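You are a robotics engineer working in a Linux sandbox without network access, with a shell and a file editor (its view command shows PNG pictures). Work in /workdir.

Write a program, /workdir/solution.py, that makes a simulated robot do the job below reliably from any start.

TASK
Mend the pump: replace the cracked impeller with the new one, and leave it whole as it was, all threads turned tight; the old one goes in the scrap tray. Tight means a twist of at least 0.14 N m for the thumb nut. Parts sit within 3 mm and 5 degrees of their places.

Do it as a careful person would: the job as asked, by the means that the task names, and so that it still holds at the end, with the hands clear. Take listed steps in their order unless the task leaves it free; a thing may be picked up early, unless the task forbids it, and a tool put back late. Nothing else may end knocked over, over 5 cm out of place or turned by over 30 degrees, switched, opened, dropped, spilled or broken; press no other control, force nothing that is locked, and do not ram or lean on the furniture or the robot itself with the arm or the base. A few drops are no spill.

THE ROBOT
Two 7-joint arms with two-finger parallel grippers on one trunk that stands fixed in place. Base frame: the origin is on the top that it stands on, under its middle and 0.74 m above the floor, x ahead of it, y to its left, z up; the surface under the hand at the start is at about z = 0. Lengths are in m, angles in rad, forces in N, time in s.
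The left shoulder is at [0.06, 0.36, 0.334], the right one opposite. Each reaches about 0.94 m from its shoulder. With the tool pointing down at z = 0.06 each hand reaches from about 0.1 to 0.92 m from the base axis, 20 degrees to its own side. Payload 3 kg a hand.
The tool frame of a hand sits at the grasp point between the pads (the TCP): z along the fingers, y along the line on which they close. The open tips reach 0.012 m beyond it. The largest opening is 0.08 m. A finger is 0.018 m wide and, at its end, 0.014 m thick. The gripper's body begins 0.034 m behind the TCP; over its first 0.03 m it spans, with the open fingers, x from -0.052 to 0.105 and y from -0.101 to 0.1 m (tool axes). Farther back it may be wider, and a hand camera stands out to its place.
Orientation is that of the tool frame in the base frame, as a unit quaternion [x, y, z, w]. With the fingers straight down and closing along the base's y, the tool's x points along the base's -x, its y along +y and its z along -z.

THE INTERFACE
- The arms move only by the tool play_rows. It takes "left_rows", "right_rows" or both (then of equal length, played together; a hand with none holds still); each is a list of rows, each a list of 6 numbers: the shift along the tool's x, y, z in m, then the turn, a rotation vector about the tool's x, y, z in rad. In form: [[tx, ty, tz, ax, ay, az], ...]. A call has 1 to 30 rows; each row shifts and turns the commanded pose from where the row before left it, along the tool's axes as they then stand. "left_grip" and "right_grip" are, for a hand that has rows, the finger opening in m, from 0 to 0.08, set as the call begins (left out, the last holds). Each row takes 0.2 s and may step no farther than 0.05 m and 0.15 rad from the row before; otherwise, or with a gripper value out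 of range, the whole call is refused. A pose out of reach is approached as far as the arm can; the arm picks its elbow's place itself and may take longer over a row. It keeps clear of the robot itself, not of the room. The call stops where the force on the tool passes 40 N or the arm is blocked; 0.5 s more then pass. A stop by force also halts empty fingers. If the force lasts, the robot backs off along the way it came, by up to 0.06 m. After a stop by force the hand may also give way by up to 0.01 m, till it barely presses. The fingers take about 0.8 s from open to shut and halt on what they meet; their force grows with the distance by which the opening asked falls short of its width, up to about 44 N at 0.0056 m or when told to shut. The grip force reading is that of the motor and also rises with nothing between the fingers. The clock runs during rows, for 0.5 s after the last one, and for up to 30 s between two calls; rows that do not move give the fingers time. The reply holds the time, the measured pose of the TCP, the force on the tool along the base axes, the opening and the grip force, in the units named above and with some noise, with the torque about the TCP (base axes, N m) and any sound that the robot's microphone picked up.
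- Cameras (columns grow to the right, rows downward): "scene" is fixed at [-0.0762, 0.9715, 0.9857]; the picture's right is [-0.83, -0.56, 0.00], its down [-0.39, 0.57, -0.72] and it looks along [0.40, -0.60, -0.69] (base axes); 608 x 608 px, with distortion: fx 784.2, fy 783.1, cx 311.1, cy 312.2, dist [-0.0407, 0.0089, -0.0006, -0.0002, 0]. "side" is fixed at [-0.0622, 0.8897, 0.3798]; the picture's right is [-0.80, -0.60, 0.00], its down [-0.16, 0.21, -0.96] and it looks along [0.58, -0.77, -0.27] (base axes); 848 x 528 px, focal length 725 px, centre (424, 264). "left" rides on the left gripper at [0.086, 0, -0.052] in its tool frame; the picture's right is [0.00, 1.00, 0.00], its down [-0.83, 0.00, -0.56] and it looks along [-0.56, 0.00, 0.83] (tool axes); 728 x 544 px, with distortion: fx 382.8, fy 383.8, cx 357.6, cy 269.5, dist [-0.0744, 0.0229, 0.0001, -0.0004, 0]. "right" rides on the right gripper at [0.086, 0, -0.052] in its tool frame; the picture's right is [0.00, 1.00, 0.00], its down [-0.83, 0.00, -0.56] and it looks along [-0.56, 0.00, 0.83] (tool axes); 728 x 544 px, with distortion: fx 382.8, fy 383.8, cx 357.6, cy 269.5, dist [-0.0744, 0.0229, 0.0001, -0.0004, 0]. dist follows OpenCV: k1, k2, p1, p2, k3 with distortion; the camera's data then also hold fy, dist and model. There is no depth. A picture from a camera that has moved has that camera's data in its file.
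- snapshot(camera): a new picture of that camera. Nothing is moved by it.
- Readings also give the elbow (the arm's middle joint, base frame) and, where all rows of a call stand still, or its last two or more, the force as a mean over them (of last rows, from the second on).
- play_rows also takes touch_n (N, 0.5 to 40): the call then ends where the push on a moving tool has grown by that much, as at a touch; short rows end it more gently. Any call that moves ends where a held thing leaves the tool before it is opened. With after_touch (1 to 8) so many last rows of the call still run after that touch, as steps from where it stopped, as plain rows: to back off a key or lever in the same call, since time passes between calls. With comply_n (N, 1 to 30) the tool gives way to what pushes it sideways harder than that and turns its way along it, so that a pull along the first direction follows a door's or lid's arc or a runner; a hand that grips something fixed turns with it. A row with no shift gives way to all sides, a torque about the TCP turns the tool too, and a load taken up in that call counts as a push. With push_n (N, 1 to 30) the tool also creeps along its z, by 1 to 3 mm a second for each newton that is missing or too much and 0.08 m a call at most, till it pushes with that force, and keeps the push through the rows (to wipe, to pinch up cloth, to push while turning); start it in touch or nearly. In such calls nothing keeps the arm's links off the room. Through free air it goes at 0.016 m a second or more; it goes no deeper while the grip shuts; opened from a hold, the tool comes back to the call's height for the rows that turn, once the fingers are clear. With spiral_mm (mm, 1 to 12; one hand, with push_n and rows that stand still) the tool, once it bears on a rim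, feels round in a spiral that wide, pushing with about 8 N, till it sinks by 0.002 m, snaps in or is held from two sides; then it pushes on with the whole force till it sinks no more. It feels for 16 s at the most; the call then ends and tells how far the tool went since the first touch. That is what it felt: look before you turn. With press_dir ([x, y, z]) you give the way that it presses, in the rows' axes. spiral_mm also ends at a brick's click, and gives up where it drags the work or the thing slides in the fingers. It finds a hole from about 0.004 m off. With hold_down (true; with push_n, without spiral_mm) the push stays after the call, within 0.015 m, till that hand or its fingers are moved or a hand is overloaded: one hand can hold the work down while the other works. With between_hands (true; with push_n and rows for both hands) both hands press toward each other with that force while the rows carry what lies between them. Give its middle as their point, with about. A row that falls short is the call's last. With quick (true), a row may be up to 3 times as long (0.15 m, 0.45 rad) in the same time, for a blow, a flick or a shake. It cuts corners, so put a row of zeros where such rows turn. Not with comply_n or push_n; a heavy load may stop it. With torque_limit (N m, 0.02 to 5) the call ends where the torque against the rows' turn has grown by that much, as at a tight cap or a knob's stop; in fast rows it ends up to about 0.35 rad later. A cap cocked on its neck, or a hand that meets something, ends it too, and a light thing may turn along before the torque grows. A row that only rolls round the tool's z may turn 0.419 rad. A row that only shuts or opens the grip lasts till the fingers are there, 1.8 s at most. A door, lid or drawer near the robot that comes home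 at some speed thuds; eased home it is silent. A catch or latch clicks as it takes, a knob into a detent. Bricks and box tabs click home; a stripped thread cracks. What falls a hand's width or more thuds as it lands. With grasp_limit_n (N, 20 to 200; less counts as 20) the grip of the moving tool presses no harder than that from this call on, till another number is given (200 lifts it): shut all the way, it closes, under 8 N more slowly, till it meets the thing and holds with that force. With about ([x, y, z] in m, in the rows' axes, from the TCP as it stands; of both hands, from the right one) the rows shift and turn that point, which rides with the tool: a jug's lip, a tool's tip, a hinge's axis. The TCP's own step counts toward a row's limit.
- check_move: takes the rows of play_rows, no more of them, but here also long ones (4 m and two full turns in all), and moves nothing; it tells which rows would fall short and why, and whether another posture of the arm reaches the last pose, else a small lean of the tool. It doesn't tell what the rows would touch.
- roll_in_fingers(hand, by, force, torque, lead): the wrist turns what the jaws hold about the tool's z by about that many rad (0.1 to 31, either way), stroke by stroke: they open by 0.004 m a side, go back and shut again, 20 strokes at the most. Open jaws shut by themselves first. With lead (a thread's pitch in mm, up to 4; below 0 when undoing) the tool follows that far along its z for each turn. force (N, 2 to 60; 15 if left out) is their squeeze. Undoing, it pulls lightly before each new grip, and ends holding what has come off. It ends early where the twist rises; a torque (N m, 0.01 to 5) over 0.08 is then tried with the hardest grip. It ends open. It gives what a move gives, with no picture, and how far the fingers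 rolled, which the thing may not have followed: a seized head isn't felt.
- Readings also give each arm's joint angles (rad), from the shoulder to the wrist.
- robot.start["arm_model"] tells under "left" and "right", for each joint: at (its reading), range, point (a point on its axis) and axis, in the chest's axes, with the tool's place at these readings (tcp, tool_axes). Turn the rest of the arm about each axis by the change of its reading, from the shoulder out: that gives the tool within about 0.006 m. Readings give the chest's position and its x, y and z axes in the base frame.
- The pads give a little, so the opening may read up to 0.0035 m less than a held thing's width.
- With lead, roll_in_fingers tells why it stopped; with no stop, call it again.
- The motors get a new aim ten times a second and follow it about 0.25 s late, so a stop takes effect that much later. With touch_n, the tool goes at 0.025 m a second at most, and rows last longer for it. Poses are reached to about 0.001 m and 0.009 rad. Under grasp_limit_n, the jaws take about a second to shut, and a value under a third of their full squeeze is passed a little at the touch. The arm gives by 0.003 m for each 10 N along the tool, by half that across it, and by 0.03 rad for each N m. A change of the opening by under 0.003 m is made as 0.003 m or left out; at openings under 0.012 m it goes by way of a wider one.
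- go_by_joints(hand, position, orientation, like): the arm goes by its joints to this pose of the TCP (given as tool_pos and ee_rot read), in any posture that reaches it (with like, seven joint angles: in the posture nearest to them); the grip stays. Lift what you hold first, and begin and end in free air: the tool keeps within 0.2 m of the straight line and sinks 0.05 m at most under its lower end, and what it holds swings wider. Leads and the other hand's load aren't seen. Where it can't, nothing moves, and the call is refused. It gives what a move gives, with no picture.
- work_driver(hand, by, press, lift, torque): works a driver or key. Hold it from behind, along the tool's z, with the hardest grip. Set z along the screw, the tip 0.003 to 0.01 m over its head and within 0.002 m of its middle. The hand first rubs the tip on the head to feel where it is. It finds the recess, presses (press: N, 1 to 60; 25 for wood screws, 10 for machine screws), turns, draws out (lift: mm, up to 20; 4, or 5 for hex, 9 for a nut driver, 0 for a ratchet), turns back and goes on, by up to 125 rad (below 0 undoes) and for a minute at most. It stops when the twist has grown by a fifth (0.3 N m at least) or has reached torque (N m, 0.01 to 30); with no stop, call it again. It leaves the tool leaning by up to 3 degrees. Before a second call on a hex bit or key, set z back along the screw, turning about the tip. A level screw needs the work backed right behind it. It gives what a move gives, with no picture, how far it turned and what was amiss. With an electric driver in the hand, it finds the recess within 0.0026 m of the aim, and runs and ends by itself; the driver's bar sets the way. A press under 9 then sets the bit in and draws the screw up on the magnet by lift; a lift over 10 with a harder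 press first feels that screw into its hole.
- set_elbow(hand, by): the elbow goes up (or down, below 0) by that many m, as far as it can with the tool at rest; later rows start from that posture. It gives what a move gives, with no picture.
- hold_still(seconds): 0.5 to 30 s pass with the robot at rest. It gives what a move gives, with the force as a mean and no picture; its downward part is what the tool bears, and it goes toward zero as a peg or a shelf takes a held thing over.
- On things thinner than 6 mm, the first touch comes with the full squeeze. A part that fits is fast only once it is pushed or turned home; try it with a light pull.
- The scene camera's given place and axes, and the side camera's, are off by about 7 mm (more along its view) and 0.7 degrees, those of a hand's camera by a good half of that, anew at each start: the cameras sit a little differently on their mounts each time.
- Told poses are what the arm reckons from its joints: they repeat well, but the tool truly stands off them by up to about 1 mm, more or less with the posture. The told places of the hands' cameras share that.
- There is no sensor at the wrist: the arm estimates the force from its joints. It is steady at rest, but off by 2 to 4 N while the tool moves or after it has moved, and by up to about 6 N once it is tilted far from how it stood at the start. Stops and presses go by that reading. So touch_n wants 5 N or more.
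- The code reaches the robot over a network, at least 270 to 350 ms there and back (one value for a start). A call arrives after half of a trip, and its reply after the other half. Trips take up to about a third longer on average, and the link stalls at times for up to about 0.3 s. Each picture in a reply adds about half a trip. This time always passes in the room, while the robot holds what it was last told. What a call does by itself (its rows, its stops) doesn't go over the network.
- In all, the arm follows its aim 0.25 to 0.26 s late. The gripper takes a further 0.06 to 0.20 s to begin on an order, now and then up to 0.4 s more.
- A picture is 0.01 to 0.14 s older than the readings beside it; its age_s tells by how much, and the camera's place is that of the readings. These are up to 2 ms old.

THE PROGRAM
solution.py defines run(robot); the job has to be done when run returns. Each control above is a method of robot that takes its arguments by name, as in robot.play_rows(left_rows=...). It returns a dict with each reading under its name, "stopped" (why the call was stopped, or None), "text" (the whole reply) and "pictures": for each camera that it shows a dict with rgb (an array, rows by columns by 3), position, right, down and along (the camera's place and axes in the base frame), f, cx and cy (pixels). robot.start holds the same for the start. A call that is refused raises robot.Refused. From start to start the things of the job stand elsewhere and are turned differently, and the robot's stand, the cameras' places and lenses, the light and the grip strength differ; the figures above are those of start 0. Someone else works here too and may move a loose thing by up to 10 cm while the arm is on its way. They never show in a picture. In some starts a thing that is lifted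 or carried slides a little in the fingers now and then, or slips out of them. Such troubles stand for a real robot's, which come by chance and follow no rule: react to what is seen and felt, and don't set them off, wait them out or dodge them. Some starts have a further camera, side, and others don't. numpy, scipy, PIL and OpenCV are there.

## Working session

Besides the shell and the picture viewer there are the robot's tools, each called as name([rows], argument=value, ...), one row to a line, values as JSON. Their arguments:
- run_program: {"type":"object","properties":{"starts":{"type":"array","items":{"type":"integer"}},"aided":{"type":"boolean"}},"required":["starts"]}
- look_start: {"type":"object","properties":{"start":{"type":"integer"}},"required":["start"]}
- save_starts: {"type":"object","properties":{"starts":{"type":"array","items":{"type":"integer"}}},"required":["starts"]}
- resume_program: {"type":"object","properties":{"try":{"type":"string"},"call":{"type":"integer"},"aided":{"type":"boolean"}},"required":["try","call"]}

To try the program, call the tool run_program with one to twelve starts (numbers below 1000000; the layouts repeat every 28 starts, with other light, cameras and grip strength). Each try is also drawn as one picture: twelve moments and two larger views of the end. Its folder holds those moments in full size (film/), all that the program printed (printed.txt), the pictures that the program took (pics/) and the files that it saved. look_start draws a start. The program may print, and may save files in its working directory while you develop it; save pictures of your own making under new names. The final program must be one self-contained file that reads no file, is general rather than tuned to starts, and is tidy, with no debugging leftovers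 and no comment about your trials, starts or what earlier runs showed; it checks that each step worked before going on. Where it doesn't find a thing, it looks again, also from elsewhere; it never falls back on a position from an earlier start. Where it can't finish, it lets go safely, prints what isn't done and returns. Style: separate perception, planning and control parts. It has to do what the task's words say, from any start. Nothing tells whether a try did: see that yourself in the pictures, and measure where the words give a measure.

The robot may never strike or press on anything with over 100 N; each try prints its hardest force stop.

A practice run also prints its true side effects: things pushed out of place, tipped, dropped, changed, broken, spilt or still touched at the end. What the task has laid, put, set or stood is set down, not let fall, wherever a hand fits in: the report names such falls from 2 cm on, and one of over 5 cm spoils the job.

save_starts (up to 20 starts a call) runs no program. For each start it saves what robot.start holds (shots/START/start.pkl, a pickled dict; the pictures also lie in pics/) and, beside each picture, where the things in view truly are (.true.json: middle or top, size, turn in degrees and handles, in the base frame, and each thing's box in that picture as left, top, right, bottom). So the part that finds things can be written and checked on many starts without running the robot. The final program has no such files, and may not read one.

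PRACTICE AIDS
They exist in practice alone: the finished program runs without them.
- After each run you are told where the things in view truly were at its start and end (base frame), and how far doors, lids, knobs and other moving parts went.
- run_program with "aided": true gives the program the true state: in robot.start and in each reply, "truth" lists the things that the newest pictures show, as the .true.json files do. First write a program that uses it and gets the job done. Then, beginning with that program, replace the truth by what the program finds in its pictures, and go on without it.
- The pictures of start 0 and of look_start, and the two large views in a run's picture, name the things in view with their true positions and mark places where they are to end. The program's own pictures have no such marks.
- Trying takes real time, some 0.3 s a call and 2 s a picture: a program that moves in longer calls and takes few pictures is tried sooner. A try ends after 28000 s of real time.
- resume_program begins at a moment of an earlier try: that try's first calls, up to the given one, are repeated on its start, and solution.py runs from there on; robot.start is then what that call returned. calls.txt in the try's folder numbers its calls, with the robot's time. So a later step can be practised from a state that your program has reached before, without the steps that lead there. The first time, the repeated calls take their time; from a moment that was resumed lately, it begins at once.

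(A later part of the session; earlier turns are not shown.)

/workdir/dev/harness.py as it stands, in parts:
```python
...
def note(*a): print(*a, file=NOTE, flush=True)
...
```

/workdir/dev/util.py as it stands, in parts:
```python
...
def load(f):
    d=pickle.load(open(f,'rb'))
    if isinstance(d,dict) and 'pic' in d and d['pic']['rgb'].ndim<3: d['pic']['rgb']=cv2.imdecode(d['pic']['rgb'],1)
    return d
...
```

run_program(starts=[0,2,3,5,7,10,11,14,17,19,24,26], aided=true)

```text
start 0: the program ran to its end; ended at 1191 s after 535 calls; force stops 0; side effects: none; picture: runs/022_start0/film.png
truly, at the start (base frame, m): pump jig middle [0.284, 0.13, 0.047], turned -134.0 degrees; pump housing middle [0.285, 0.118, 0.081], turned -134.0 degrees; new impeller middle [0.351, 0.391, 0.015], turned -109.0 degrees; thumb nut middle [0.317, 0.098, 0.091], turned -134.0 degrees; thumb nut middle [0.295, 0.175, 0.091], turned -134.0 degrees; thumb nut middle [0.24, 0.118, 0.091], turned -134.0 degrees; scrap top [0.343, -0.191, 0.004], turned -61.0 degrees; pump leaflet middle [0.565, 0.075, 0.133], turned -90.0 degrees; spares tray middle [0.349, 0.355, 0.01], turned -109.0 degrees; yellow t-shirt middle [0.325, 0.614, 0.035], its own corners (two of the hem, then the upper outer ends) [[0.33, 0.694, 0.002], [0.348, 0.618, 0.001], [0.227, 0.597, 0.001], [0.398, 0.674, 0.003]], the middle of its top edge [0.272, 0.522, 0.002], 17% lying open; scrap tray middle [0.343, -0.191, 0.01], turned -61.0 degrees
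truly, at the end (base frame, m): pump jig middle [0.281, 0.129, 0.047], turned -135.0 degrees; pump housing middle [0.282, 0.116, 0.081], turned -135.0 degrees; new impeller middle [0.281, 0.129, 0.068], turned -110.0 degrees; thumb nut middle [0.313, 0.096, 0.091], turned -98.0 degrees; thumb nut middle [0.293, 0.173, 0.091], turned -83.0 degrees; thumb nut middle [0.236, 0.117, 0.091], turned -87.0 degrees; cracked impeller middle [0.342, -0.191, 0.015], turned -169.0 degrees; scrap top [0.343, -0.191, 0.004], turned -61.0 degrees; yellow t-shirt middle [0.325, 0.614, 0.035], its own corners (two of the hem, then the upper outer ends) [[0.33, 0.694, 0.002], [0.348, 0.618, 0.001], [0.227, 0.597, 0.001], [0.398, 0.674, 0.003]], the middle of its top edge [0.272, 0.522, 0.002], 17% lying open
fit the new impeller: the new impeller has been moved
The pump is mended.

start 2: the program ran to its end; ended at 777 s after 301 calls; force stops 0; side effects: none; picture: runs/022_start2/film.png
truly, at the start (base frame, m): pump jig middle [0.231, 0.074, 0.047], turned -114.0 degrees; pump housing middle [0.237, 0.063, 0.081], turned -114.0 degrees; new impeller middle [0.285, 0.402, 0.015], turned -122.0 degrees; thumb nut middle [0.273, 0.056, 0.091], turned -114.0 degrees; thumb nut middle [0.226, 0.12, 0.091], turned -114.0 degrees; thumb nut middle [0.194, 0.047, 0.091], turned -114.0 degrees; scrap top [0.298, -0.138, 0.004], turned -96.0 degrees; pump leaflet middle [0.502, 0.168, 0.133], turned -90.0 degrees; yellow t-shirt middle [0.275, 0.614, 0.035], its own corners (two of the hem, then the upper outer ends) [[0.28, 0.694, 0.002], [0.298, 0.618, 0.001], [0.177, 0.597, 0.001], [0.348, 0.674, 0.003]], the middle of its top edge [0.222, 0.522, 0.002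], 17% lying open; spares tray middle [0.275, 0.367, 0.01], turned -122.0 degrees; scrap tray middle [0.298, -0.138, 0.01], turned -96.0 degrees
truly, at the end (base frame, m): pump jig middle [0.231, 0.073, 0.047], turned -115.0 degrees; pump housing middle [0.1, 0.165, 0.027], turned 148.0 degrees; new impeller middle [0.285, 0.402, 0.015], turned -122.0 degrees; thumb nut middle [0.182, -0.063, 0.007], turned -161.0 degrees; thumb nut middle [0.302, 0.207, 0.007], turned 71.0 degrees; thumb nut middle [0.233, 0.228, 0.007], turned 166.0 degrees; cracked impeller middle [0.302, -0.142, 0.015], turned -164.0 degrees; scrap top [0.298, -0.138, 0.004], turned -96.0 degrees; yellow t-shirt middle [0.275, 0.614, 0.035], its own corners (two of the hem, then the upper outer ends) [[0.28, 0.694, 0.002], [0.298, 0.618, 0.001], [0.177, 0.597, 0.001], [0.348, 0.674, 0.003]], the middle of its top edge [0.222, 0.522, 0.002], 17% lying open
fit the new impeller: stopped in row 2 (right hand): the arm was blocked (upper arm on something outside); the commanded pose is now the measured one
fit the new impeller: stopped in row 2 (right hand): the arm was blocked (upper arm on something outside); the commanded pose is now the measured one
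fit the new impeller: stopped in row 2 (right hand): the arm was blocked (upper arm on something outside); the commanded pose is now the measured one
fit the new impeller: stopped in row 2 (right hand): the arm was blocked (upper arm on something outside); the commanded pose is now the measured one
fit the new impeller: stopped in row 2 (right hand): the arm was blocked (upper arm on something outside); the commanded pose is now the measured one
fit the new impeller: stopped in row 2 (right hand): the arm was blocked (upper arm on something outside); the commanded pose is now the measured one
fit the new impeller: stopped in row 2 (right hand): the arm was blocked (upper arm on something outside); the commanded pose is now the measured one
fit the new impeller: stopped in row 2 (right hand): the arm was blocked (upper arm on something outside); the commanded pose is now the measured one
Not done: fit the new impeller; put the housing back; screw on thumb nut 1; screw on thumb nut 2; screw on thumb nut 3; tighten thumb nut 1; tighten thumb nut 2; tighten thumb nut 3; check the pump; draw the hands clear

start 3: the program ran to its end; ended at 1231 s after 531 calls; force stops 0; side effects: none; picture: runs/022_start3/film.png
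truly, at the start (base frame, m): pump jig middle [0.4, 0.104, 0.047], turned -94.0 degrees; pump housing middle [0.409, 0.096, 0.081], turned -94.0 degrees; new impeller middle [0.376, 0.397, 0.015], turned -110.0 degrees; thumb nut middle [0.446, 0.101, 0.091], turned -94.0 degrees; thumb nut middle [0.38, 0.146, 0.091], turned -94.0 degrees; thumb nut middle [0.375, 0.066, 0.091], turned -94.0 degrees; scrap top [0.379, -0.183, 0.004], turned -98.0 degrees; pump leaflet middle [0.616, 0.089, 0.133], turned -93.0 degrees; spares tray middle [0.373, 0.361, 0.01], turned -110.0 degrees; scrap tray middle [0.379, -0.183, 0.01], turned -98.0 degrees; yellow t-shirt middle [0.375, 0.614, 0.035], its own corners (two of the hem, then the upper outer ends) [[0.38, 0.694, 0.002], [0.398, 0.618, 0.001], [0.277, 0.597, 0.001], [0.448, 0.674, 0.003]], the middle of its top edge [0.322, 0.522, 0.002], 17% lying open
truly, at the end (base frame, m): pump jig middle [0.4, 0.103, 0.047], turned -94.0 degrees; pump housing middle [0.41, 0.095, 0.081], turned -94.0 degrees; new impeller middle [0.4, 0.103, 0.068], turned 138.0 degrees; thumb nut middle [0.446, 0.1, 0.091], turned -47.0 degrees; thumb nut middle [0.38, 0.145, 0.091], turned -109.0 degrees; thumb nut middle [0.375, 0.065, 0.091], turned -63.0 degrees; cracked impeller middle [0.383, -0.181, 0.015], turned -93.0 degrees; scrap top [0.38, -0.184, 0.004], turned -98.0 degrees; yellow t-shirt middle [0.375, 0.614, 0.035], its own corners (two of the hem, then the upper outer ends) [[0.38, 0.694, 0.002], [0.398, 0.618, 0.001], [0.277, 0.597, 0.001], [0.448, 0.674, 0.003]], the middle of its top edge [0.322, 0.522, 0.002], 17% lying open
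screw on thumb nut 3: the thumb nut has been moved
The pump is mended.

start 5: the program ran to its end; ended at 630 s after 271 calls; force stops 0; side effects: none; picture: runs/022_start5/film.png
truly, at the start (base frame, m): pump jig middle [0.217, -0.03, 0.047], turned -107.0 degrees; pump housing middle [0.224, -0.041, 0.081], turned -107.0 degrees; new impeller middle [0.263, 0.232, 0.015], turned -68.0 degrees; thumb nut middle [0.261, -0.044, 0.091], turned -107.0 degrees; thumb nut middle [0.206, 0.014, 0.091], turned -107.0 degrees; thumb nut middle [0.183, -0.062, 0.091], turned -107.0 degrees; cracked impeller middle [0.217, -0.03, 0.068], turned -107.0 degrees; scrap top [0.274, -0.283, 0.004], turned -77.0 degrees; pump leaflet middle [0.51, -0.031, 0.133], turned -93.0 degrees; spares tray middle [0.285, 0.203, 0.01], turned -68.0 degrees; scrap tray middle [0.274, -0.283, 0.01], turned -77.0 degrees
truly, at the end (base frame, m): pump jig middle [0.216, -0.031, 0.047], turned -107.0 degrees; pump housing middle [0.347, -0.128, 0.027], turned -32.0 degrees; new impeller middle [0.263, 0.232, 0.015], turned -68.0 degrees; thumb nut middle [0.127, -0.141, 0.007], turned -21.0 degrees; thumb nut middle [0.176, -0.171, 0.007], turned 79.0 degrees; thumb nut middle [0.325, 0.068, 0.007], turned -79.0 degrees; cracked impeller middle [0.274, -0.286, 0.015], turned 2.0 degrees; scrap top [0.274, -0.284, 0.004], turned -77.0 degrees; yellow t-shirt middle [0.275, 0.464, 0.035], its own corners (two of the hem, then the upper outer ends) [[0.279, 0.544, 0.002], [0.298, 0.469, 0.001], [0.177, 0.447, 0.001], [0.348, 0.524, 0.003]], the middle of its top edge [0.222, 0.372, 0.002], 17% lying open
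fit the new impeller: the new impeller has been moved
fit the new impeller: a move was refused: it found no way there; nothing moved
fit the new impeller: a move was refused: it found no way there; nothing moved
fit the new impeller: a move was refused: it found no way there; nothing moved
fit the new impeller: a move was refused: it found no way there; nothing moved
fit the new impeller: a move was refused: it found no way there; nothing moved
fit the new impeller: a move was refused: it found no way there; nothing moved
fit the new impeller: a move was refused: it found no way there; nothing moved
Not done: fit the new impeller; put the housing back; screw on thumb nut 1; screw on thumb nut 2; screw on thumb nut 3; tighten thumb nut 1; tighten thumb nut 2; tighten thumb nut 3; check the pump; draw the hands clear

start 7: the program ran to its end; ended at 1237 s after 534 calls; force stops 0; side effects: none; picture: runs/022_start7/film.png
truly, at the start (base frame, m): pump jig middle [0.206, -0.083, 0.047], turned -128.0 degrees; pump housing middle [0.208, -0.095, 0.081], turned -128.0 degrees; new impeller middle [0.392, 0.272, 0.015], turned -94.0 degrees; thumb nut middle [0.242, -0.111, 0.091], turned -128.0 degrees; thumb nut middle [0.212, -0.037, 0.091], turned -128.0 degrees; thumb nut middle [0.163, -0.1, 0.091], turned -128.0 degrees; cracked impeller middle [0.206, -0.083, 0.068], turned -128.0 degrees; scrap top [0.444, -0.348, 0.004], turned -86.0 degrees; pump leaflet middle [0.607, 0.018, 0.133], turned -87.0 degrees; scrap tray middle [0.444, -0.348, 0.01], turned -86.0 degrees; spares tray middle [0.4, 0.237, 0.01], turned -94.0 degrees
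truly, at the end (base frame, m): pump jig middle [0.203, -0.082, 0.047], turned -129.0 degrees; pump housing middle [0.206, -0.095, 0.081], turned -128.0 degrees; new impeller middle [0.203, -0.082, 0.068], turned 97.0 degrees; thumb nut middle [0.239, -0.111, 0.091], turned -77.0 degrees; thumb nut middle [0.21, -0.037, 0.091], turned 107.0 degrees; thumb nut middle [0.161, -0.099, 0.091], turned -85.0 degrees; cracked impeller middle [0.441, -0.347, 0.015], turned 171.0 degrees; scrap top [0.444, -0.348, 0.004], turned -86.0 degrees; yellow t-shirt middle [0.375, 0.464, 0.035], its own corners (two of the hem, then the upper outer ends) [[0.379, 0.544, 0.002], [0.398, 0.469, 0.001], [0.277, 0.447, 0.001], [0.448, 0.524, 0.003]], the middle of its top edge [0.322, 0.372, 0.002], 17% lying open
fit the new impeller: the new impeller has been moved
The pump is mended.

start 10: the program ran to its end; ended at 1290 s after 553 calls; force stops 1, the hardest at 40 N; side effects: none; picture: runs/022_start10/film.png
truly, at the start (base frame, m): pump jig middle [0.228, -0.005, 0.047], turned -114.0 degrees; pump housing middle [0.234, -0.016, 0.081], turned -114.0 degrees; new impeller middle [0.352, 0.34, 0.015], turned -107.0 degrees; thumb nut middle [0.27, -0.024, 0.091], turned -114.0 degrees; thumb nut middle [0.223, 0.041, 0.091], turned -114.0 degrees; thumb nut middle [0.191, -0.032, 0.091], turned -114.0 degrees; cracked impeller middle [0.228, -0.005, 0.068], turned -114.0 degrees; scrap top [0.293, -0.235, 0.004], turned -79.0 degrees; pump leaflet middle [0.561, -0.006, 0.133], turned -90.0 degrees; scrap tray middle [0.293, -0.235, 0.01], turned -79.0 degrees; spares tray middle [0.351, 0.303, 0.01], turned -107.0 degrees
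truly, at the end (base frame, m): pump jig middle [0.226, -0.004, 0.047], turned -116.0 degrees; pump housing middle [0.231, -0.016, 0.081], turned -116.0 degrees; new impeller middle [0.226, -0.004, 0.068], turned -115.0 degrees; thumb nut middle [0.268, -0.024, 0.091], turned -79.0 degrees; thumb nut middle [0.223, 0.042, 0.091], turned -71.0 degrees; thumb nut middle [0.188, -0.03, 0.091], turned -86.0 degrees; cracked impeller middle [0.292, -0.232, 0.015], turned -117.0 degrees; scrap top [0.293, -0.236, 0.004], turned -79.0 degrees; yellow t-shirt middle [0.325, 0.564, 0.035], its own corners (two of the hem, then the upper outer ends) [[0.33, 0.644, 0.002], [0.348, 0.568, 0.001], [0.227, 0.547, 0.001], [0.398, 0.624, 0.003]], the middle of its top edge [0.272, 0.472, 0.002], 17% lying open
screw on thumb nut 1: the thumb nut has been moved
screw on thumb nut 1: the thumb nut has been moved
screw on thumb nut 3: stopped in row 1 (left hand): the force on the tool passed its limit at 40 N (the readings are from after the stop); the commanded pose is now the measured one
The pump is mended.

start 11: the program ran to its end; ended at 686 s after 294 calls; force stops 0; side effects: none; picture: runs/022_start11/film.png
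truly, at the start (base frame, m): pump jig middle [0.196, 0.07, 0.047], turned -104.0 degrees; pump housing middle [0.204, 0.06, 0.081], turned -104.0 degrees; new impeller middle [0.278, 0.419, 0.015], turned -84.0 degrees; thumb nut middle [0.241, 0.059, 0.091], turned -104.0 degrees; thumb nut middle [0.184, 0.114, 0.091], turned -104.0 degrees; thumb nut middle [0.164, 0.037, 0.091], turned -104.0 degrees; cracked impeller middle [0.196, 0.07, 0.068], turned -104.0 degrees; scrap top [0.327, -0.19, 0.004], turned -53.0 degrees; pump leaflet middle [0.498, 0.136, 0.133], turned -92.0 degrees; spares tray middle [0.292, 0.385, 0.01], turned -84.0 degrees; yellow t-shirt middle [0.275, 0.614, 0.035], its own corners (two of the hem, then the upper outer ends) [[0.279, 0.694, 0.002], [0.298, 0.619, 0.001], [0.176, 0.597, 0.001], [0.348, 0.674, 0.003]], the middle of its top edge [0.222, 0.522, 0.002], 17% lying open
truly, at the end (base frame, m): pump jig middle [0.196, 0.069, 0.047], turned -104.0 degrees; pump housing middle [0.325, 0.201, 0.027], turned -89.0 degrees; new impeller middle [0.278, 0.419, 0.015], turned -84.0 degrees; thumb nut middle [0.297, -0.012, 0.007], turned -84.0 degrees; thumb nut middle [0.265, -0.052, 0.007], turned -48.0 degrees; thumb nut middle [0.196, -0.082, 0.007], turned -32.0 degrees; cracked impeller middle [0.325, -0.19, 0.015], turned -147.0 degrees; scrap top [0.327, -0.19, 0.004], turned -53.0 degrees; yellow t-shirt middle [0.275, 0.614, 0.035], its own corners (two of the hem, then the upper outer ends) [[0.279, 0.694, 0.002], [0.298, 0.619, 0.001], [0.176, 0.597, 0.001], [0.348, 0.674, 0.003]], the middle of its top edge [0.222, 0.522, 0.002], 17% lying open
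fit the new impeller: stopped (right hand): the arm was blocked; the commanded pose is now the measured one
fit the new impeller: stopped (right hand): the arm was blocked; the commanded pose is now the measured one
fit the new impeller: stopped (right hand): the arm was blocked; the commanded pose is now the measured one
fit the new impeller: stopped (right hand): the arm was blocked; the commanded pose is now the measured one
fit the new impeller: stopped (right hand): the arm was blocked; the commanded pose is now the measured one
fit the new impeller: stopped (right hand): the arm was blocked; the commanded pose is now the measured one
fit the new impeller: stopped (right hand): the arm was blocked; the commanded pose is now the measured one
fit the new impeller: stopped (right hand): the arm was blocked; the commanded pose is now the measured one
Not done: fit the new impeller; put the housing back; screw on thumb nut 1; screw on thumb nut 2; screw on thumb nut 3; tighten thumb nut 1; tighten thumb nut 2; tighten thumb nut 3; check the pump; draw the hands clear

start 14: the program ran to its end; ended at 745 s after 303 calls; force stops 0; side effects: none; picture: runs/022_start14/film.png
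truly, at the start (base frame, m): pump jig middle [0.214, 0.11, 0.047], turned -84.0 degrees; pump housing middle [0.224, 0.103, 0.081], turned -84.0 degrees; new impeller middle [0.28, 0.399, 0.015], turned -118.0 degrees; thumb nut middle [0.26, 0.115, 0.091], turned -84.0 degrees; thumb nut middle [0.187, 0.147, 0.091], turned -84.0 degrees; thumb nut middle [0.196, 0.068, 0.091], turned -84.0 degrees; scrap top [0.3, -0.154, 0.004], turned -75.0 degrees; pump leaflet middle [0.495, -0.002, 0.133], turned -92.0 degrees; spares tray middle [0.272, 0.364, 0.01], turned -118.0 degrees; yellow t-shirt middle [0.275, 0.614, 0.035], its own corners (two of the hem, then the upper outer ends) [[0.28, 0.694, 0.002], [0.298, 0.618, 0.001], [0.177, 0.597, 0.001], [0.348, 0.674, 0.003]], the middle of its top edge [0.222, 0.522, 0.002], 17% lying open; scrap tray middle [0.3, -0.154, 0.01], turned -75.0 degrees
truly, at the end (base frame, m): pump jig middle [0.214, 0.11, 0.047], turned -83.0 degrees; pump housing middle [0.166, -0.079, 0.027], turned -130.0 degrees; new impeller middle [0.28, 0.399, 0.015], turned -118.0 degrees; thumb nut middle [0.313, 0.204, 0.007], turned 168.0 degrees; thumb nut middle [0.273, -0.026, 0.007], turned -72.0 degrees; thumb nut middle [0.343, 0.243, 0.007], turned 87.0 degrees; cracked impeller middle [0.3, -0.154, 0.015], turned -27.0 degrees; scrap top [0.3, -0.154, 0.004], turned -75.0 degrees; yellow t-shirt middle [0.275, 0.614, 0.035], its own corners (two of the hem, then the upper outer ends) [[0.28, 0.694, 0.002], [0.298, 0.618, 0.001], [0.177, 0.597, 0.001], [0.348, 0.674, 0.003]], the middle of its top edge [0.222, 0.522, 0.002], 17% lying open
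fit the new impeller: stopped in row 2 (right hand): the arm was blocked (upper arm on something outside); the commanded pose is now the measured one
fit the new impeller: stopped in row 2 (right hand): the arm was blocked (upper arm on something outside); the commanded pose is now the measured one
fit the new impeller: stopped in row 2 (right hand): the arm was blocked (upper arm on something outside); the commanded pose is now the measured one
fit the new impeller: stopped in row 2 (right hand): the arm was blocked (upper arm on something outside); the commanded pose is now the measured one
fit the new impeller: stopped in row 2 (right hand): the arm was blocked (upper arm on something outside); the commanded pose is now the measured one
fit the new impeller: stopped in row 2 (right hand): the arm was blocked (upper arm on something outside); the commanded pose is now the measured one
fit the new impeller: stopped in row 2 (right hand): the arm was blocked (upper arm on something outside); the commanded pose is now the measured one
fit the new impeller: stopped in row 2 (right hand): the arm was blocked (upper arm on something outside); the commanded pose is now the measured one
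Not done: fit the new impeller; put the housing back; screw on thumb nut 1; screw on thumb nut 2; screw on thumb nut 3; tighten thumb nut 1; tighten thumb nut 2; tighten thumb nut 3; check the pump; draw the hands clear

start 17: the program ran to its end; ended at 1269 s after 549 calls; force stops 0; side effects: none; picture: runs/022_start17/film.png
truly, at the start (base frame, m): pump jig middle [0.175, -0.14, 0.047], turned -79.0 degrees; pump housing middle [0.186, -0.146, 0.081], turned -79.0 degrees; new impeller middle [0.261, 0.191, 0.015], turned -82.0 degrees; thumb nut middle [0.22, -0.131, 0.091], turned -79.0 degrees; thumb nut middle [0.145, -0.106, 0.091], turned -79.0 degrees; thumb nut middle [0.16, -0.184, 0.091], turned -79.0 degrees; scrap top [0.349, -0.338, 0.004], turned -87.0 degrees; pump leaflet middle [0.513, -0.013, 0.133], turned -85.0 degrees; scrap tray middle [0.349, -0.338, 0.01], turned -87.0 degrees
truly, at the end (base frame, m): pump jig middle [0.176, -0.141, 0.047], turned -78.0 degrees; pump housing middle [0.187, -0.148, 0.081], turned -78.0 degrees; new impeller middle [0.176, -0.141, 0.068], turned -96.0 degrees; thumb nut middle [0.221, -0.132, 0.091], turned -51.0 degrees; thumb nut middle [0.146, -0.107, 0.091], turned 5.0 degrees; thumb nut middle [0.162, -0.185, 0.091], turned -58.0 degrees; cracked impeller middle [0.349, -0.332, 0.015], turned -24.0 degrees; scrap top [0.349, -0.338, 0.004], turned -87.0 degrees
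take off the housing: the housing slipped out of the fingers
The pump is mended.

start 19: the program ran to its end; ended at 552 s after 250 calls; force stops 0; side effects: none; picture: runs/022_start19/film.png
truly, at the start (base frame, m): pump jig middle [0.322, -0.066, 0.047], turned -38.0 degrees; pump housing middle [0.334, -0.063, 0.081], turned -38.0 degrees; new impeller middle [0.406, 0.197, 0.015], turned -100.0 degrees; thumb nut middle [0.35, -0.029, 0.091], turned -38.0 degrees; thumb nut middle [0.276, -0.059, 0.091], turned -38.0 degrees; thumb nut middle [0.339, -0.108, 0.091], turned -38.0 degrees; scrap top [0.399, -0.385, 0.004], turned -76.0 degrees; pump leaflet middle [0.617, -0.138, 0.133], turned -93.0 degrees; scrap tray middle [0.399, -0.385, 0.01], turned -76.0 degrees; spares tray middle [0.41, 0.16, 0.01], turned -100.0 degrees
truly, at the end (base frame, m): pump jig middle [0.322, -0.065, 0.047], turned -38.0 degrees; pump housing middle [0.334, -0.062, 0.081], turned -38.0 degrees; new impeller middle [0.406, 0.197, 0.015], turned -100.0 degrees; thumb nut middle [0.416, 0.028, 0.007], turned -12.0 degrees; thumb nut middle [0.311, -0.165, 0.007], turned 176.0 degrees; thumb nut middle [0.339, -0.107, 0.091], turned -38.0 degrees; scrap top [0.399, -0.385, 0.004], turned -76.0 degrees; yellow t-shirt middle [0.375, 0.414, 0.035], its own corners (two of the hem, then the upper outer ends) [[0.38, 0.494, 0.002], [0.398, 0.418, 0.001], [0.277, 0.397, 0.001], [0.448, 0.474, 0.003]], the middle of its top edge [0.322, 0.322, 0.002], 17% lying open
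take off thumb nut 2: the thumb nut slipped out of the fingers
take off thumb nut 2: something is in the hand's way
take off thumb nut 2: something is in the hand's way
take off thumb nut 2: something is in the hand's way
take off thumb nut 2: something is in the hand's way
take off thumb nut 2: something is in the hand's way
take off thumb nut 2: something is in the hand's way
take off thumb nut 2: something is in the hand's way
Not done: take off thumb nut 2; take off thumb nut 3; take off the housing; put the cracked impeller in the scrap tray; fit the new impeller; put the housing back; screw on thumb nut 1; screw on thumb nut 2; screw on thumb nut 3; tighten thumb nut 1; tighten thumb nut 2; tighten thumb nut 3; check the pump; draw the hands clear

start 24: the program ran to its end; ended at 1291 s after 557 calls; force stops 0; side effects: none; picture: runs/022_start24/film.png
truly, at the start (base frame, m): pump jig middle [0.157, -0.069, 0.047], turned -100.0 degrees; pump housing middle [0.165, -0.078, 0.081], turned -100.0 degrees; new impeller middle [0.268, 0.233, 0.015], turned -86.0 degrees; thumb nut middle [0.202, -0.077, 0.091], turned -100.0 degrees; thumb nut middle [0.142, -0.025, 0.091], turned -100.0 degrees; thumb nut middle [0.127, -0.104, 0.091], turned -100.0 degrees; scrap top [0.294, -0.339, 0.004], turned -81.0 degrees; pump leaflet middle [0.515, -0.021, 0.133], turned -90.0 degrees; scrap tray middle [0.294, -0.339, 0.01], turned -81.0 degrees
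truly, at the end (base frame, m): pump jig middle [0.155, -0.068, 0.047], turned -101.0 degrees; pump housing middle [0.163, -0.077, 0.081], turned -101.0 degrees; new impeller middle [0.155, -0.068, 0.068], turned -130.0 degrees; thumb nut middle [0.2, -0.076, 0.091], turned 147.0 degrees; thumb nut middle [0.14, -0.024, 0.091], turned -53.0 degrees; thumb nut middle [0.125, -0.103, 0.091], turned -63.0 degrees; cracked impeller middle [0.298, -0.343, 0.015], turned 64.0 degrees; scrap top [0.294, -0.339, 0.004], turned -81.0 degrees; yellow t-shirt middle [0.275, 0.464, 0.035], its own corners (two of the hem, then the upper outer ends) [[0.279, 0.544, 0.002], [0.298, 0.469, 0.001], [0.177, 0.447, 0.001], [0.348, 0.524, 0.003]], the middle of its top edge [0.222, 0.372, 0.002], 17% lying open
put the cracked impeller in the scrap tray: a move was refused: it found no way there; nothing moved
screw on thumb nut 3: the thumb nut has been moved
The pump is mended.

start 26: the program ran to its end; ended at 885 s after 378 calls; force stops 0; side effects: none; picture: runs/022_start26/film.png
truly, at the start (base frame, m): pump jig middle [0.176, 0.085, 0.047], turned -110.0 degrees; pump housing middle [0.182, 0.075, 0.081], turned -110.0 degrees; new impeller middle [0.315, 0.37, 0.015], turned -100.0 degrees; thumb nut middle [0.219, 0.069, 0.091], turned -110.0 degrees; thumb nut middle [0.168, 0.131, 0.091], turned -110.0 degrees; thumb nut middle [0.14, 0.056, 0.091], turned -110.0 degrees; cracked impeller middle [0.176, 0.085, 0.068], turned -110.0 degrees; scrap top [0.249, -0.227, 0.004], turned -75.0 degrees; pump leaflet middle [0.508, -0.029, 0.133], turned -85.0 degrees; yellow t-shirt middle [0.275, 0.564, 0.035], its own corners (two of the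 hem, then the upper outer ends) [[0.279, 0.644, 0.002], [0.298, 0.569, 0.001], [0.176, 0.547, 0.001], [0.348, 0.624, 0.003]], the middle of its top edge [0.222, 0.472, 0.002], 17% lying open; spares tray middle [0.319, 0.334, 0.01], turned -100.0 degrees
truly, at the end (base frame, m): pump jig middle [0.177, 0.085, 0.047], turned -111.0 degrees; pump housing middle [0.182, 0.074, 0.081], turned -111.0 degrees; new impeller middle [0.177, 0.085, 0.068], turned -99.0 degrees; thumb nut middle [0.22, 0.068, 0.091], turned 13.0 degrees; thumb nut middle [0.262, 0.213, 0.007], turned -83.0 degrees; thumb nut middle [0.182, -0.068, 0.007], turned -3.0 degrees; cracked impeller middle [0.249, -0.232, 0.015], turned -48.0 degrees; scrap top [0.249, -0.227, 0.004], turned -75.0 degrees; yellow t-shirt middle [0.275, 0.564, 0.035], its own corners (two of the hem, then the upper outer ends) [[0.279, 0.644, 0.002], [0.298, 0.569, 0.001], [0.176, 0.547, 0.001], [0.348, 0.624, 0.003]], the middle of its top edge [0.222, 0.472, 0.002], 17% lying open
fit the new impeller: the new impeller has been moved
screw on thumb nut 2: a move was refused: it found no way there; nothing moved
screw on thumb nut 2: a move was refused: it found no way there; nothing moved
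screw on thumb nut 2: a move was refused: it found no way there; nothing moved
screw on thumb nut 2: a move was refused: it found no way there; nothing moved
screw on thumb nut 2: a move was refused: it found no way there; nothing moved
screw on thumb nut 2: a move was refused: it found no way there; nothing moved
screw on thumb nut 2: a move was refused: it found no way there; nothing moved
screw on thumb nut 2: a move was refused: it found no way there; nothing moved
Not done: screw on thumb nut 2; screw on thumb nut 3; tighten thumb nut 1; tighten thumb nut 2; tighten thumb nut 3; check the pump; draw the hands clear
```

```bash
cd /workdir; cat /tmp/f1.out | cut -c1-200 | head -5; for s in 2 11 14; do grep -m2 -n SETBACK runs/022_start$s/note.txt | cut -c1-60; done; python - <<'E'
import pickle,numpy as np
np.set_printoptions(precision=3,suppress=True,linewidth=200)
for s in (2,11,14):
    L=pickle.load(open(f'/workdir/runs/022_start{s}/log.pkl','rb'))
    k=[i for i,e in enumerate(L) if e['r'].get('stopped') and 'blocked' in e['r']['stopped']][0]
    for e in L[k-3:k+1]:
        if 'goal' in e: print(s,e['n'],e['name'],e['hand'],e['goal'],e['r']['right_tool_pos'],e['r']['right_elbow'],e['r']['right_joint angles'],e['r']['right_contact_force'],e['r']['time_s'])
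E
```

```text
 0/0 hR cR nL0.15 hL 22s
 1/0 hL cL nL hL 13s
 2/0 hR cR via2 nR0.15 hR 43s
 3/0 hR cL nL hR 17s
 4/0 hR cL via2 nR hR 35s
35:SETBACK call 251 stopped in row 2 (right hand): the arm w
38:SETBACK call 258 stopped in row 2 (right hand): the arm w
35:SETBACK call 251 stopped (right hand): the arm was blocke
38:SETBACK call 257 stopped (right hand): the arm was blocke
35:SETBACK call 253 stopped in row 2 (right hand): the arm w
38:SETBACK call 260 stopped in row 2 (right hand): the arm w
2 248 go_by_joints left (array([0.3 , 0.62, 0.4 ]), np.float64(0.8253768505207384), 0.0) [0.4505, -0.3498, 0.55] [-0.0163, -0.3621, 0.6521] [0.028, -0.489, 0.0, 2.0, -0.003, 1.632, 0.003] [-0.6, -1.7, 1.4] 620.9
2 249 play_rows right (array([ 0.45, -0.35,  0.55]), np.float64(0.02563540852167748), 0.0) [0.4505, -0.3499, 0.55] [-0.0151, -0.362, 0.6521] [0.028, -0.489, 0.0, 2.0, -0.003, 1.632, 0.003] [-0.8, -1.6, 1.4] 622.1
2 250 go_by_joints right (array([0.168, 0.004, 0.3  ]), np.float64(4.032189340842679), 0.15) [0.1672, 0.0042, 0.2999] [0.034, -0.4539, 0.646] [1.302, -0.559, 0.0, 2.74, -0.079, 0.824, -2.683] [0.6, -0.4, -0.5] 628.8
2 251 play_rows right (array([0.168, 0.004, 0.325]), np.float64(4.032189340842679), 0.15) [0.1675, 0.0162, 0.3018] [0.0369, -0.4419, 0.649] [1.306, -0.518, 0.007, 2.705, -0.077, 0.822, -2.674] [-1.0, -2.8, -0.6] 630.8
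11 249 go_by_joints left (array([0.3 , 0.62, 0.4 ]), np.float64(0.8253768505207384), 0.0) [0.45, -0.3498, 0.5499] [-0.0161, -0.363, 0.652] [0.031, -0.492, -0.003, 2.002, -0.002, 1.63, 0.0] [0.5, 1.0, 4.5] 570.7
11 250 play_rows right (array([ 0.45, -0.35,  0.55]), np.float64(0.02563540852167748), 0.0) [0.45, -0.35, 0.5499] [-0.0161, -0.363, 0.652] [0.031, -0.492, -0.003, 2.002, -0.002, 1.63, 0.0] [0.5, 1.0, 4.5] 571.8
11 251 go_by_joints right (array([0.163, 0.006, 0.3  ]), np.float64(1.2973781900875354), -0.25) [0.215, -0.0023, 0.3229] [0.011, -0.4571, 0.642] [1.131, -0.595, 0.035, 2.73, 0.01, 0.792, -0.003] [1.1, 0.9, 2.5] 576.6
14 250 go_by_joints left (array([0.3 , 0.62, 0.4 ]), np.float64(0.8253768505207384), 0.0) [0.4499, -0.3496, 0.5501] [-0.0171, -0.362, 0.6511] [0.028, -0.494, 0.0, 2.004, -0.003, 1.628, -0.002] [0.1, 0.1, -1.1] 591.7
14 251 play_rows right (array([ 0.45, -0.35,  0.55]), np.float64(0.02563540852167748), 0.0) [0.4499, -0.3497, 0.5501] [-0.0171, -0.362, 0.6511] [0.028, -0.492, 0.0, 2.004, -0.003, 1.628, -0.002] [0.0, 0.1, -1.2] 592.8
14 252 go_by_joints right (array([0.165, 0.005, 0.3  ]), np.float64(4.038536773123236), 0.15) [0.165, 0.0055, 0.2998] [0.035, -0.4531, 0.6459] [1.312, -0.555, -0.002, 2.738, -0.084, 0.826, -2.672] [2.3, -1.2, -0.5] 599.6
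14 253 play_rows right (array([0.165, 0.005, 0.34 ]), np.float64(4.038536773123236), 0.15) [0.1652, 0.0054, 0.3028] [0.035, -0.454, 0.6461] [1.312, -0.559, -0.002, 2.731, -0.082, 0.836, -2.672] [0.5, -1.1, 0.4] 600.8
```

View /workdir/runs/022_start2/film.png

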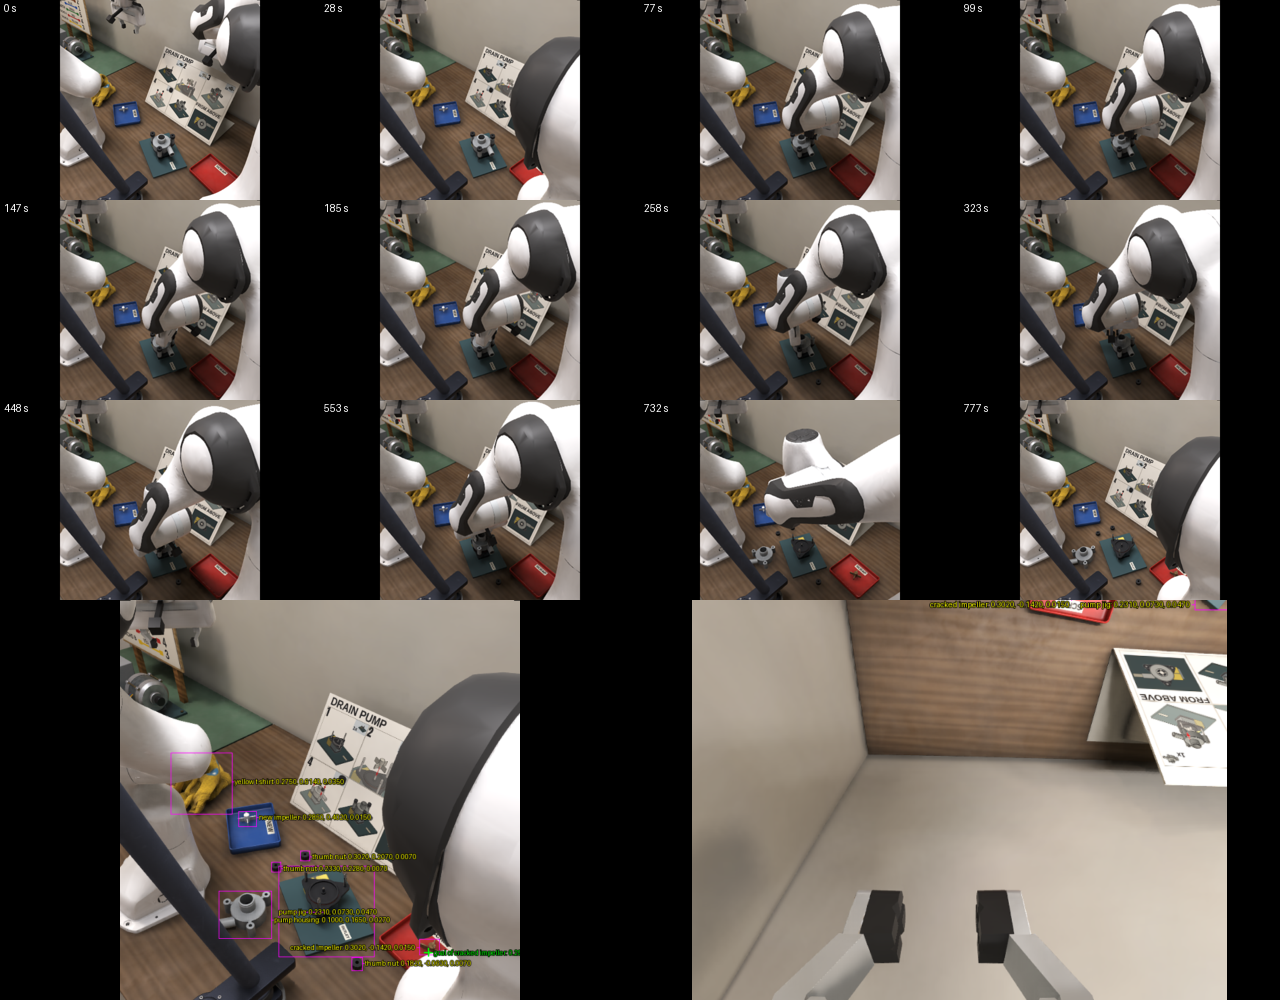

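```bash
cd /workdir; python - <<'E'
import pickle,numpy as np,re
np.set_printoptions(precision=3,suppress=True,linewidth=200)
for s in (5,24,26):
    L=pickle.load(open(f'/workdir/runs/022_start{s}/log.pkl','rb'))
    ns=[int(l.split()[2]) for l in open(f'/workdir/runs/022_start{s}/note.txt') if 'refused' in l][:2]
    for n in ns:
        E=[e for e in L if e['n']<n][-2:]
        for e in E:
            r=e['r']
            if 'left_tool_pos' in r: print(s,e['n'],e['name'],e['stack'][-3:],e['hand'],e['goal'],'L',r['left_tool_pos'],r['left_joint angles'],'R',r['right_tool_pos'],r['right_joint angles'])
            else: print(s,e['n'],'look',e.get('hand'),e.get('goal'))
E
grep -B3 -A3 SETBACK runs/022_start19/note.txt | head -24 | cut -c1-140
```

```text
5 259 play_rows ['recover', 'rise', 'slide'] right (array([0.262, 0.232, 0.104]), np.float64(1.6344175243622425), 0.0) L [0.3, 0.6199, 0.3998] [-0.819, -0.649, -0.005, 2.505, -0.003, 1.29, 0.002] R [0.2628, 0.2322, 0.1047] [1.211, 0.546, 0.031, 1.923, -0.023, 0.672, -0.377]
5 260 play_rows ['views_around', 'travel', 'slide'] right (array([0.28 , 0.284, 0.152]), np.float64(1.2417184426635184), 0.45) L [0.2999, 0.6199, 0.3998] [-0.819, -0.649, -0.005, 2.505, -0.003, 1.29, 0.002] R [0.2623, 0.2314, 0.1191] [1.208, 0.517, 0.035, 1.929, -0.023, 0.698, -0.375]
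5 262 play_rows ['_run_code', 'recover', 'grip'] right (array([0.262, 0.232, 0.119]), np.float64(1.6344175243622425), 0.0) L [0.3, 0.6199, 0.3998] [-0.819, -0.649, -0.005, 2.505, -0.003, 1.29, 0.002] R [0.2624, 0.2317, 0.1192] [1.208, 0.518, 0.035, 1.927, -0.023, 0.698, -0.375]
5 263 play_rows ['recover', 'rise', 'slide'] right (array([0.28 , 0.284, 0.152]), np.float64(1.2417184426635184), 0.45) L [0.3, 0.6199, 0.3998] [-0.819, -0.649, -0.005, 2.505, -0.003, 1.29, 0.002] R [0.2623, 0.2317, 0.1542] [1.201, 0.454, 0.042, 1.923, -0.023, 0.764, -0.375]
24 237 play_rows ['lift_off', 'rise', 'slide'] left (array([ 0.155, -0.067,  0.13 ]), np.float64(-3.314194097105715), 0.0) L [0.1549, -0.0673, 0.1296] [1.26, 0.07, 0.089, 2.609, -0.003, 0.461, -1.965] R [0.4501, -0.3496, 0.5498] [0.044, -0.492, -0.014, 2.002, -0.003, 1.628, 0.002]
24 238 play_rows ['set_down', 'travel', 'slide'] left (array([ 0.297, -0.342,  0.144]), np.float64(-0.4590825995409169), np.float64(-0.003628241764370897)) L [0.1548, -0.067, 0.1446] [1.257, 0.028, 0.094, 2.609, 0.003, 0.504, -1.97] R [0.4501, -0.3497, 0.5498] [0.044, -0.492, -0.014, 2.002, -0.003, 1.628, 0.002]
26 368 play_rows ['fit_nut', 'let_go', 'grip'] right (array([0.219, 0.069, 0.099]), np.float64(1.9300371969022532), 0.0) L [0.2998, 0.6197, 0.4] [-0.819, -0.654, -0.005, 2.508, -0.002, 1.285, 0.003] R [0.219, 0.0693, 0.0985] [1.368, 0.204, -0.14, 2.541, 0.082, 0.396, -0.771]
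26 369 play_rows ['let_go', 'rise', 'slide'] right (array([0.279, 0.264, 0.152]), np.float64(1.23304838791839), 0.45) L [0.2999, 0.6197, 0.4] [-0.819, -0.654, -0.005, 2.508, -0.002, 1.285, 0.002] R [0.2188, 0.0688, 0.1338] [1.368, 0.103, -0.148, 2.546, 0.038, 0.489, -0.742]
26 368 play_rows ['fit_nut', 'let_go', 'grip'] right (array([0.219, 0.069, 0.099]), np.float64(1.9300371969022532), 0.0) L [0.2998, 0.6197, 0.4] [-0.819, -0.654, -0.005, 2.508, -0.002, 1.285, 0.003] R [0.219, 0.0693, 0.0985] [1.368, 0.204, -0.14, 2.541, 0.082, 0.396, -0.771]
26 369 play_rows ['let_go', 'rise', 'slide'] right (array([0.279, 0.264, 0.152]), np.float64(1.23304838791839), 0.45) L [0.2999, 0.6197, 0.4] [-0.819, -0.654, -0.005, 2.508, -0.002, 1.285, 0.002] R [0.2188, 0.0688, 0.1338] [1.368, 0.103, -0.148, 2.546, 0.038, 0.489, -0.742]
   84 find_part thumb nut [ 0.4162  0.0286 -0.    ] yaw -0.0 tilt 0.0
== take off thumb nut 2 call 84 t 195.9
   89 refine_pump  [ 0.3213 -0.0643 -0.    ] yaw -37.9 tilt 0.0
SETBACK call 142 the thumb nut slipped out of the fingers
   145 find_part thumb nut [ 0.312 -0.165 -0.   ] yaw 0.0 tilt 0.0
   147 find_part thumb nut [ 0.3121 -0.1649  0.    ] yaw 0.0 tilt 0.0
   152 find_part thumb nut [ 0.3106 -0.1647 -0.    ] yaw -0.0 tilt 0.0
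SETBACK call 156 something is in the hand's way
   161 find_part thumb nut [ 0.3108 -0.1642  0.    ] yaw 0.0 tilt 0.0
   163 find_part thumb nut [ 0.3107 -0.1641  0.    ] yaw 0.0 tilt 0.0
   167 find_part thumb nut [ 0.3105 -0.1642 -0.    ] yaw 0.0 tilt 0.0
SETBACK call 171 something is in the hand's way
   176 find_part thumb nut [ 0.3106 -0.1641  0.    ] yaw 0.0 tilt 0.0
   178 find_part thumb nut [ 0.3106 -0.164   0.    ] yaw 0.0 tilt 0.0
   182 find_part thumb nut [ 0.3109 -0.1645 -0.    ] yaw 0.0 tilt 0.0
SETBACK call 186 something is in the hand's way
   191 find_part thumb nut [ 0.3108 -0.1639  0.    ] yaw 0.0 tilt 0.0
   193 find_part thumb nut [ 0.3107 -0.1643  0.    ] yaw 0.0 tilt 0.0
   197 find_part thumb nut [ 0.3106 -0.1645 -0.    ] yaw 0.0 tilt 0.0
SETBACK call 201 something is in the hand's way
   206 find_part thumb nut [ 0.3106 -0.1642 -0.    ] yaw 0.0 tilt 0.0
   208 find_part thumb nut [ 0.3107 -0.1642 -0.    ] yaw 0.0 tilt 0.0
   212 find_part thumb nut [ 0.3107 -0.1645 -0.    ] yaw 0.0 tilt 0.0
SETBACK call 216 something is in the hand's way
```

```bash
cd /workdir && ls && wc -l src/*
```

```text
__pycache__
dev
old
pics
runs
shots
solution.py
src
start0
tab.py
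  126 src/10_head.py
  243 src/20_camera.py
  175 src/30_pump.py
  286 src/40_plan.py
  166 src/50_arm.py
  392 src/60_job.py
 1388 total
```

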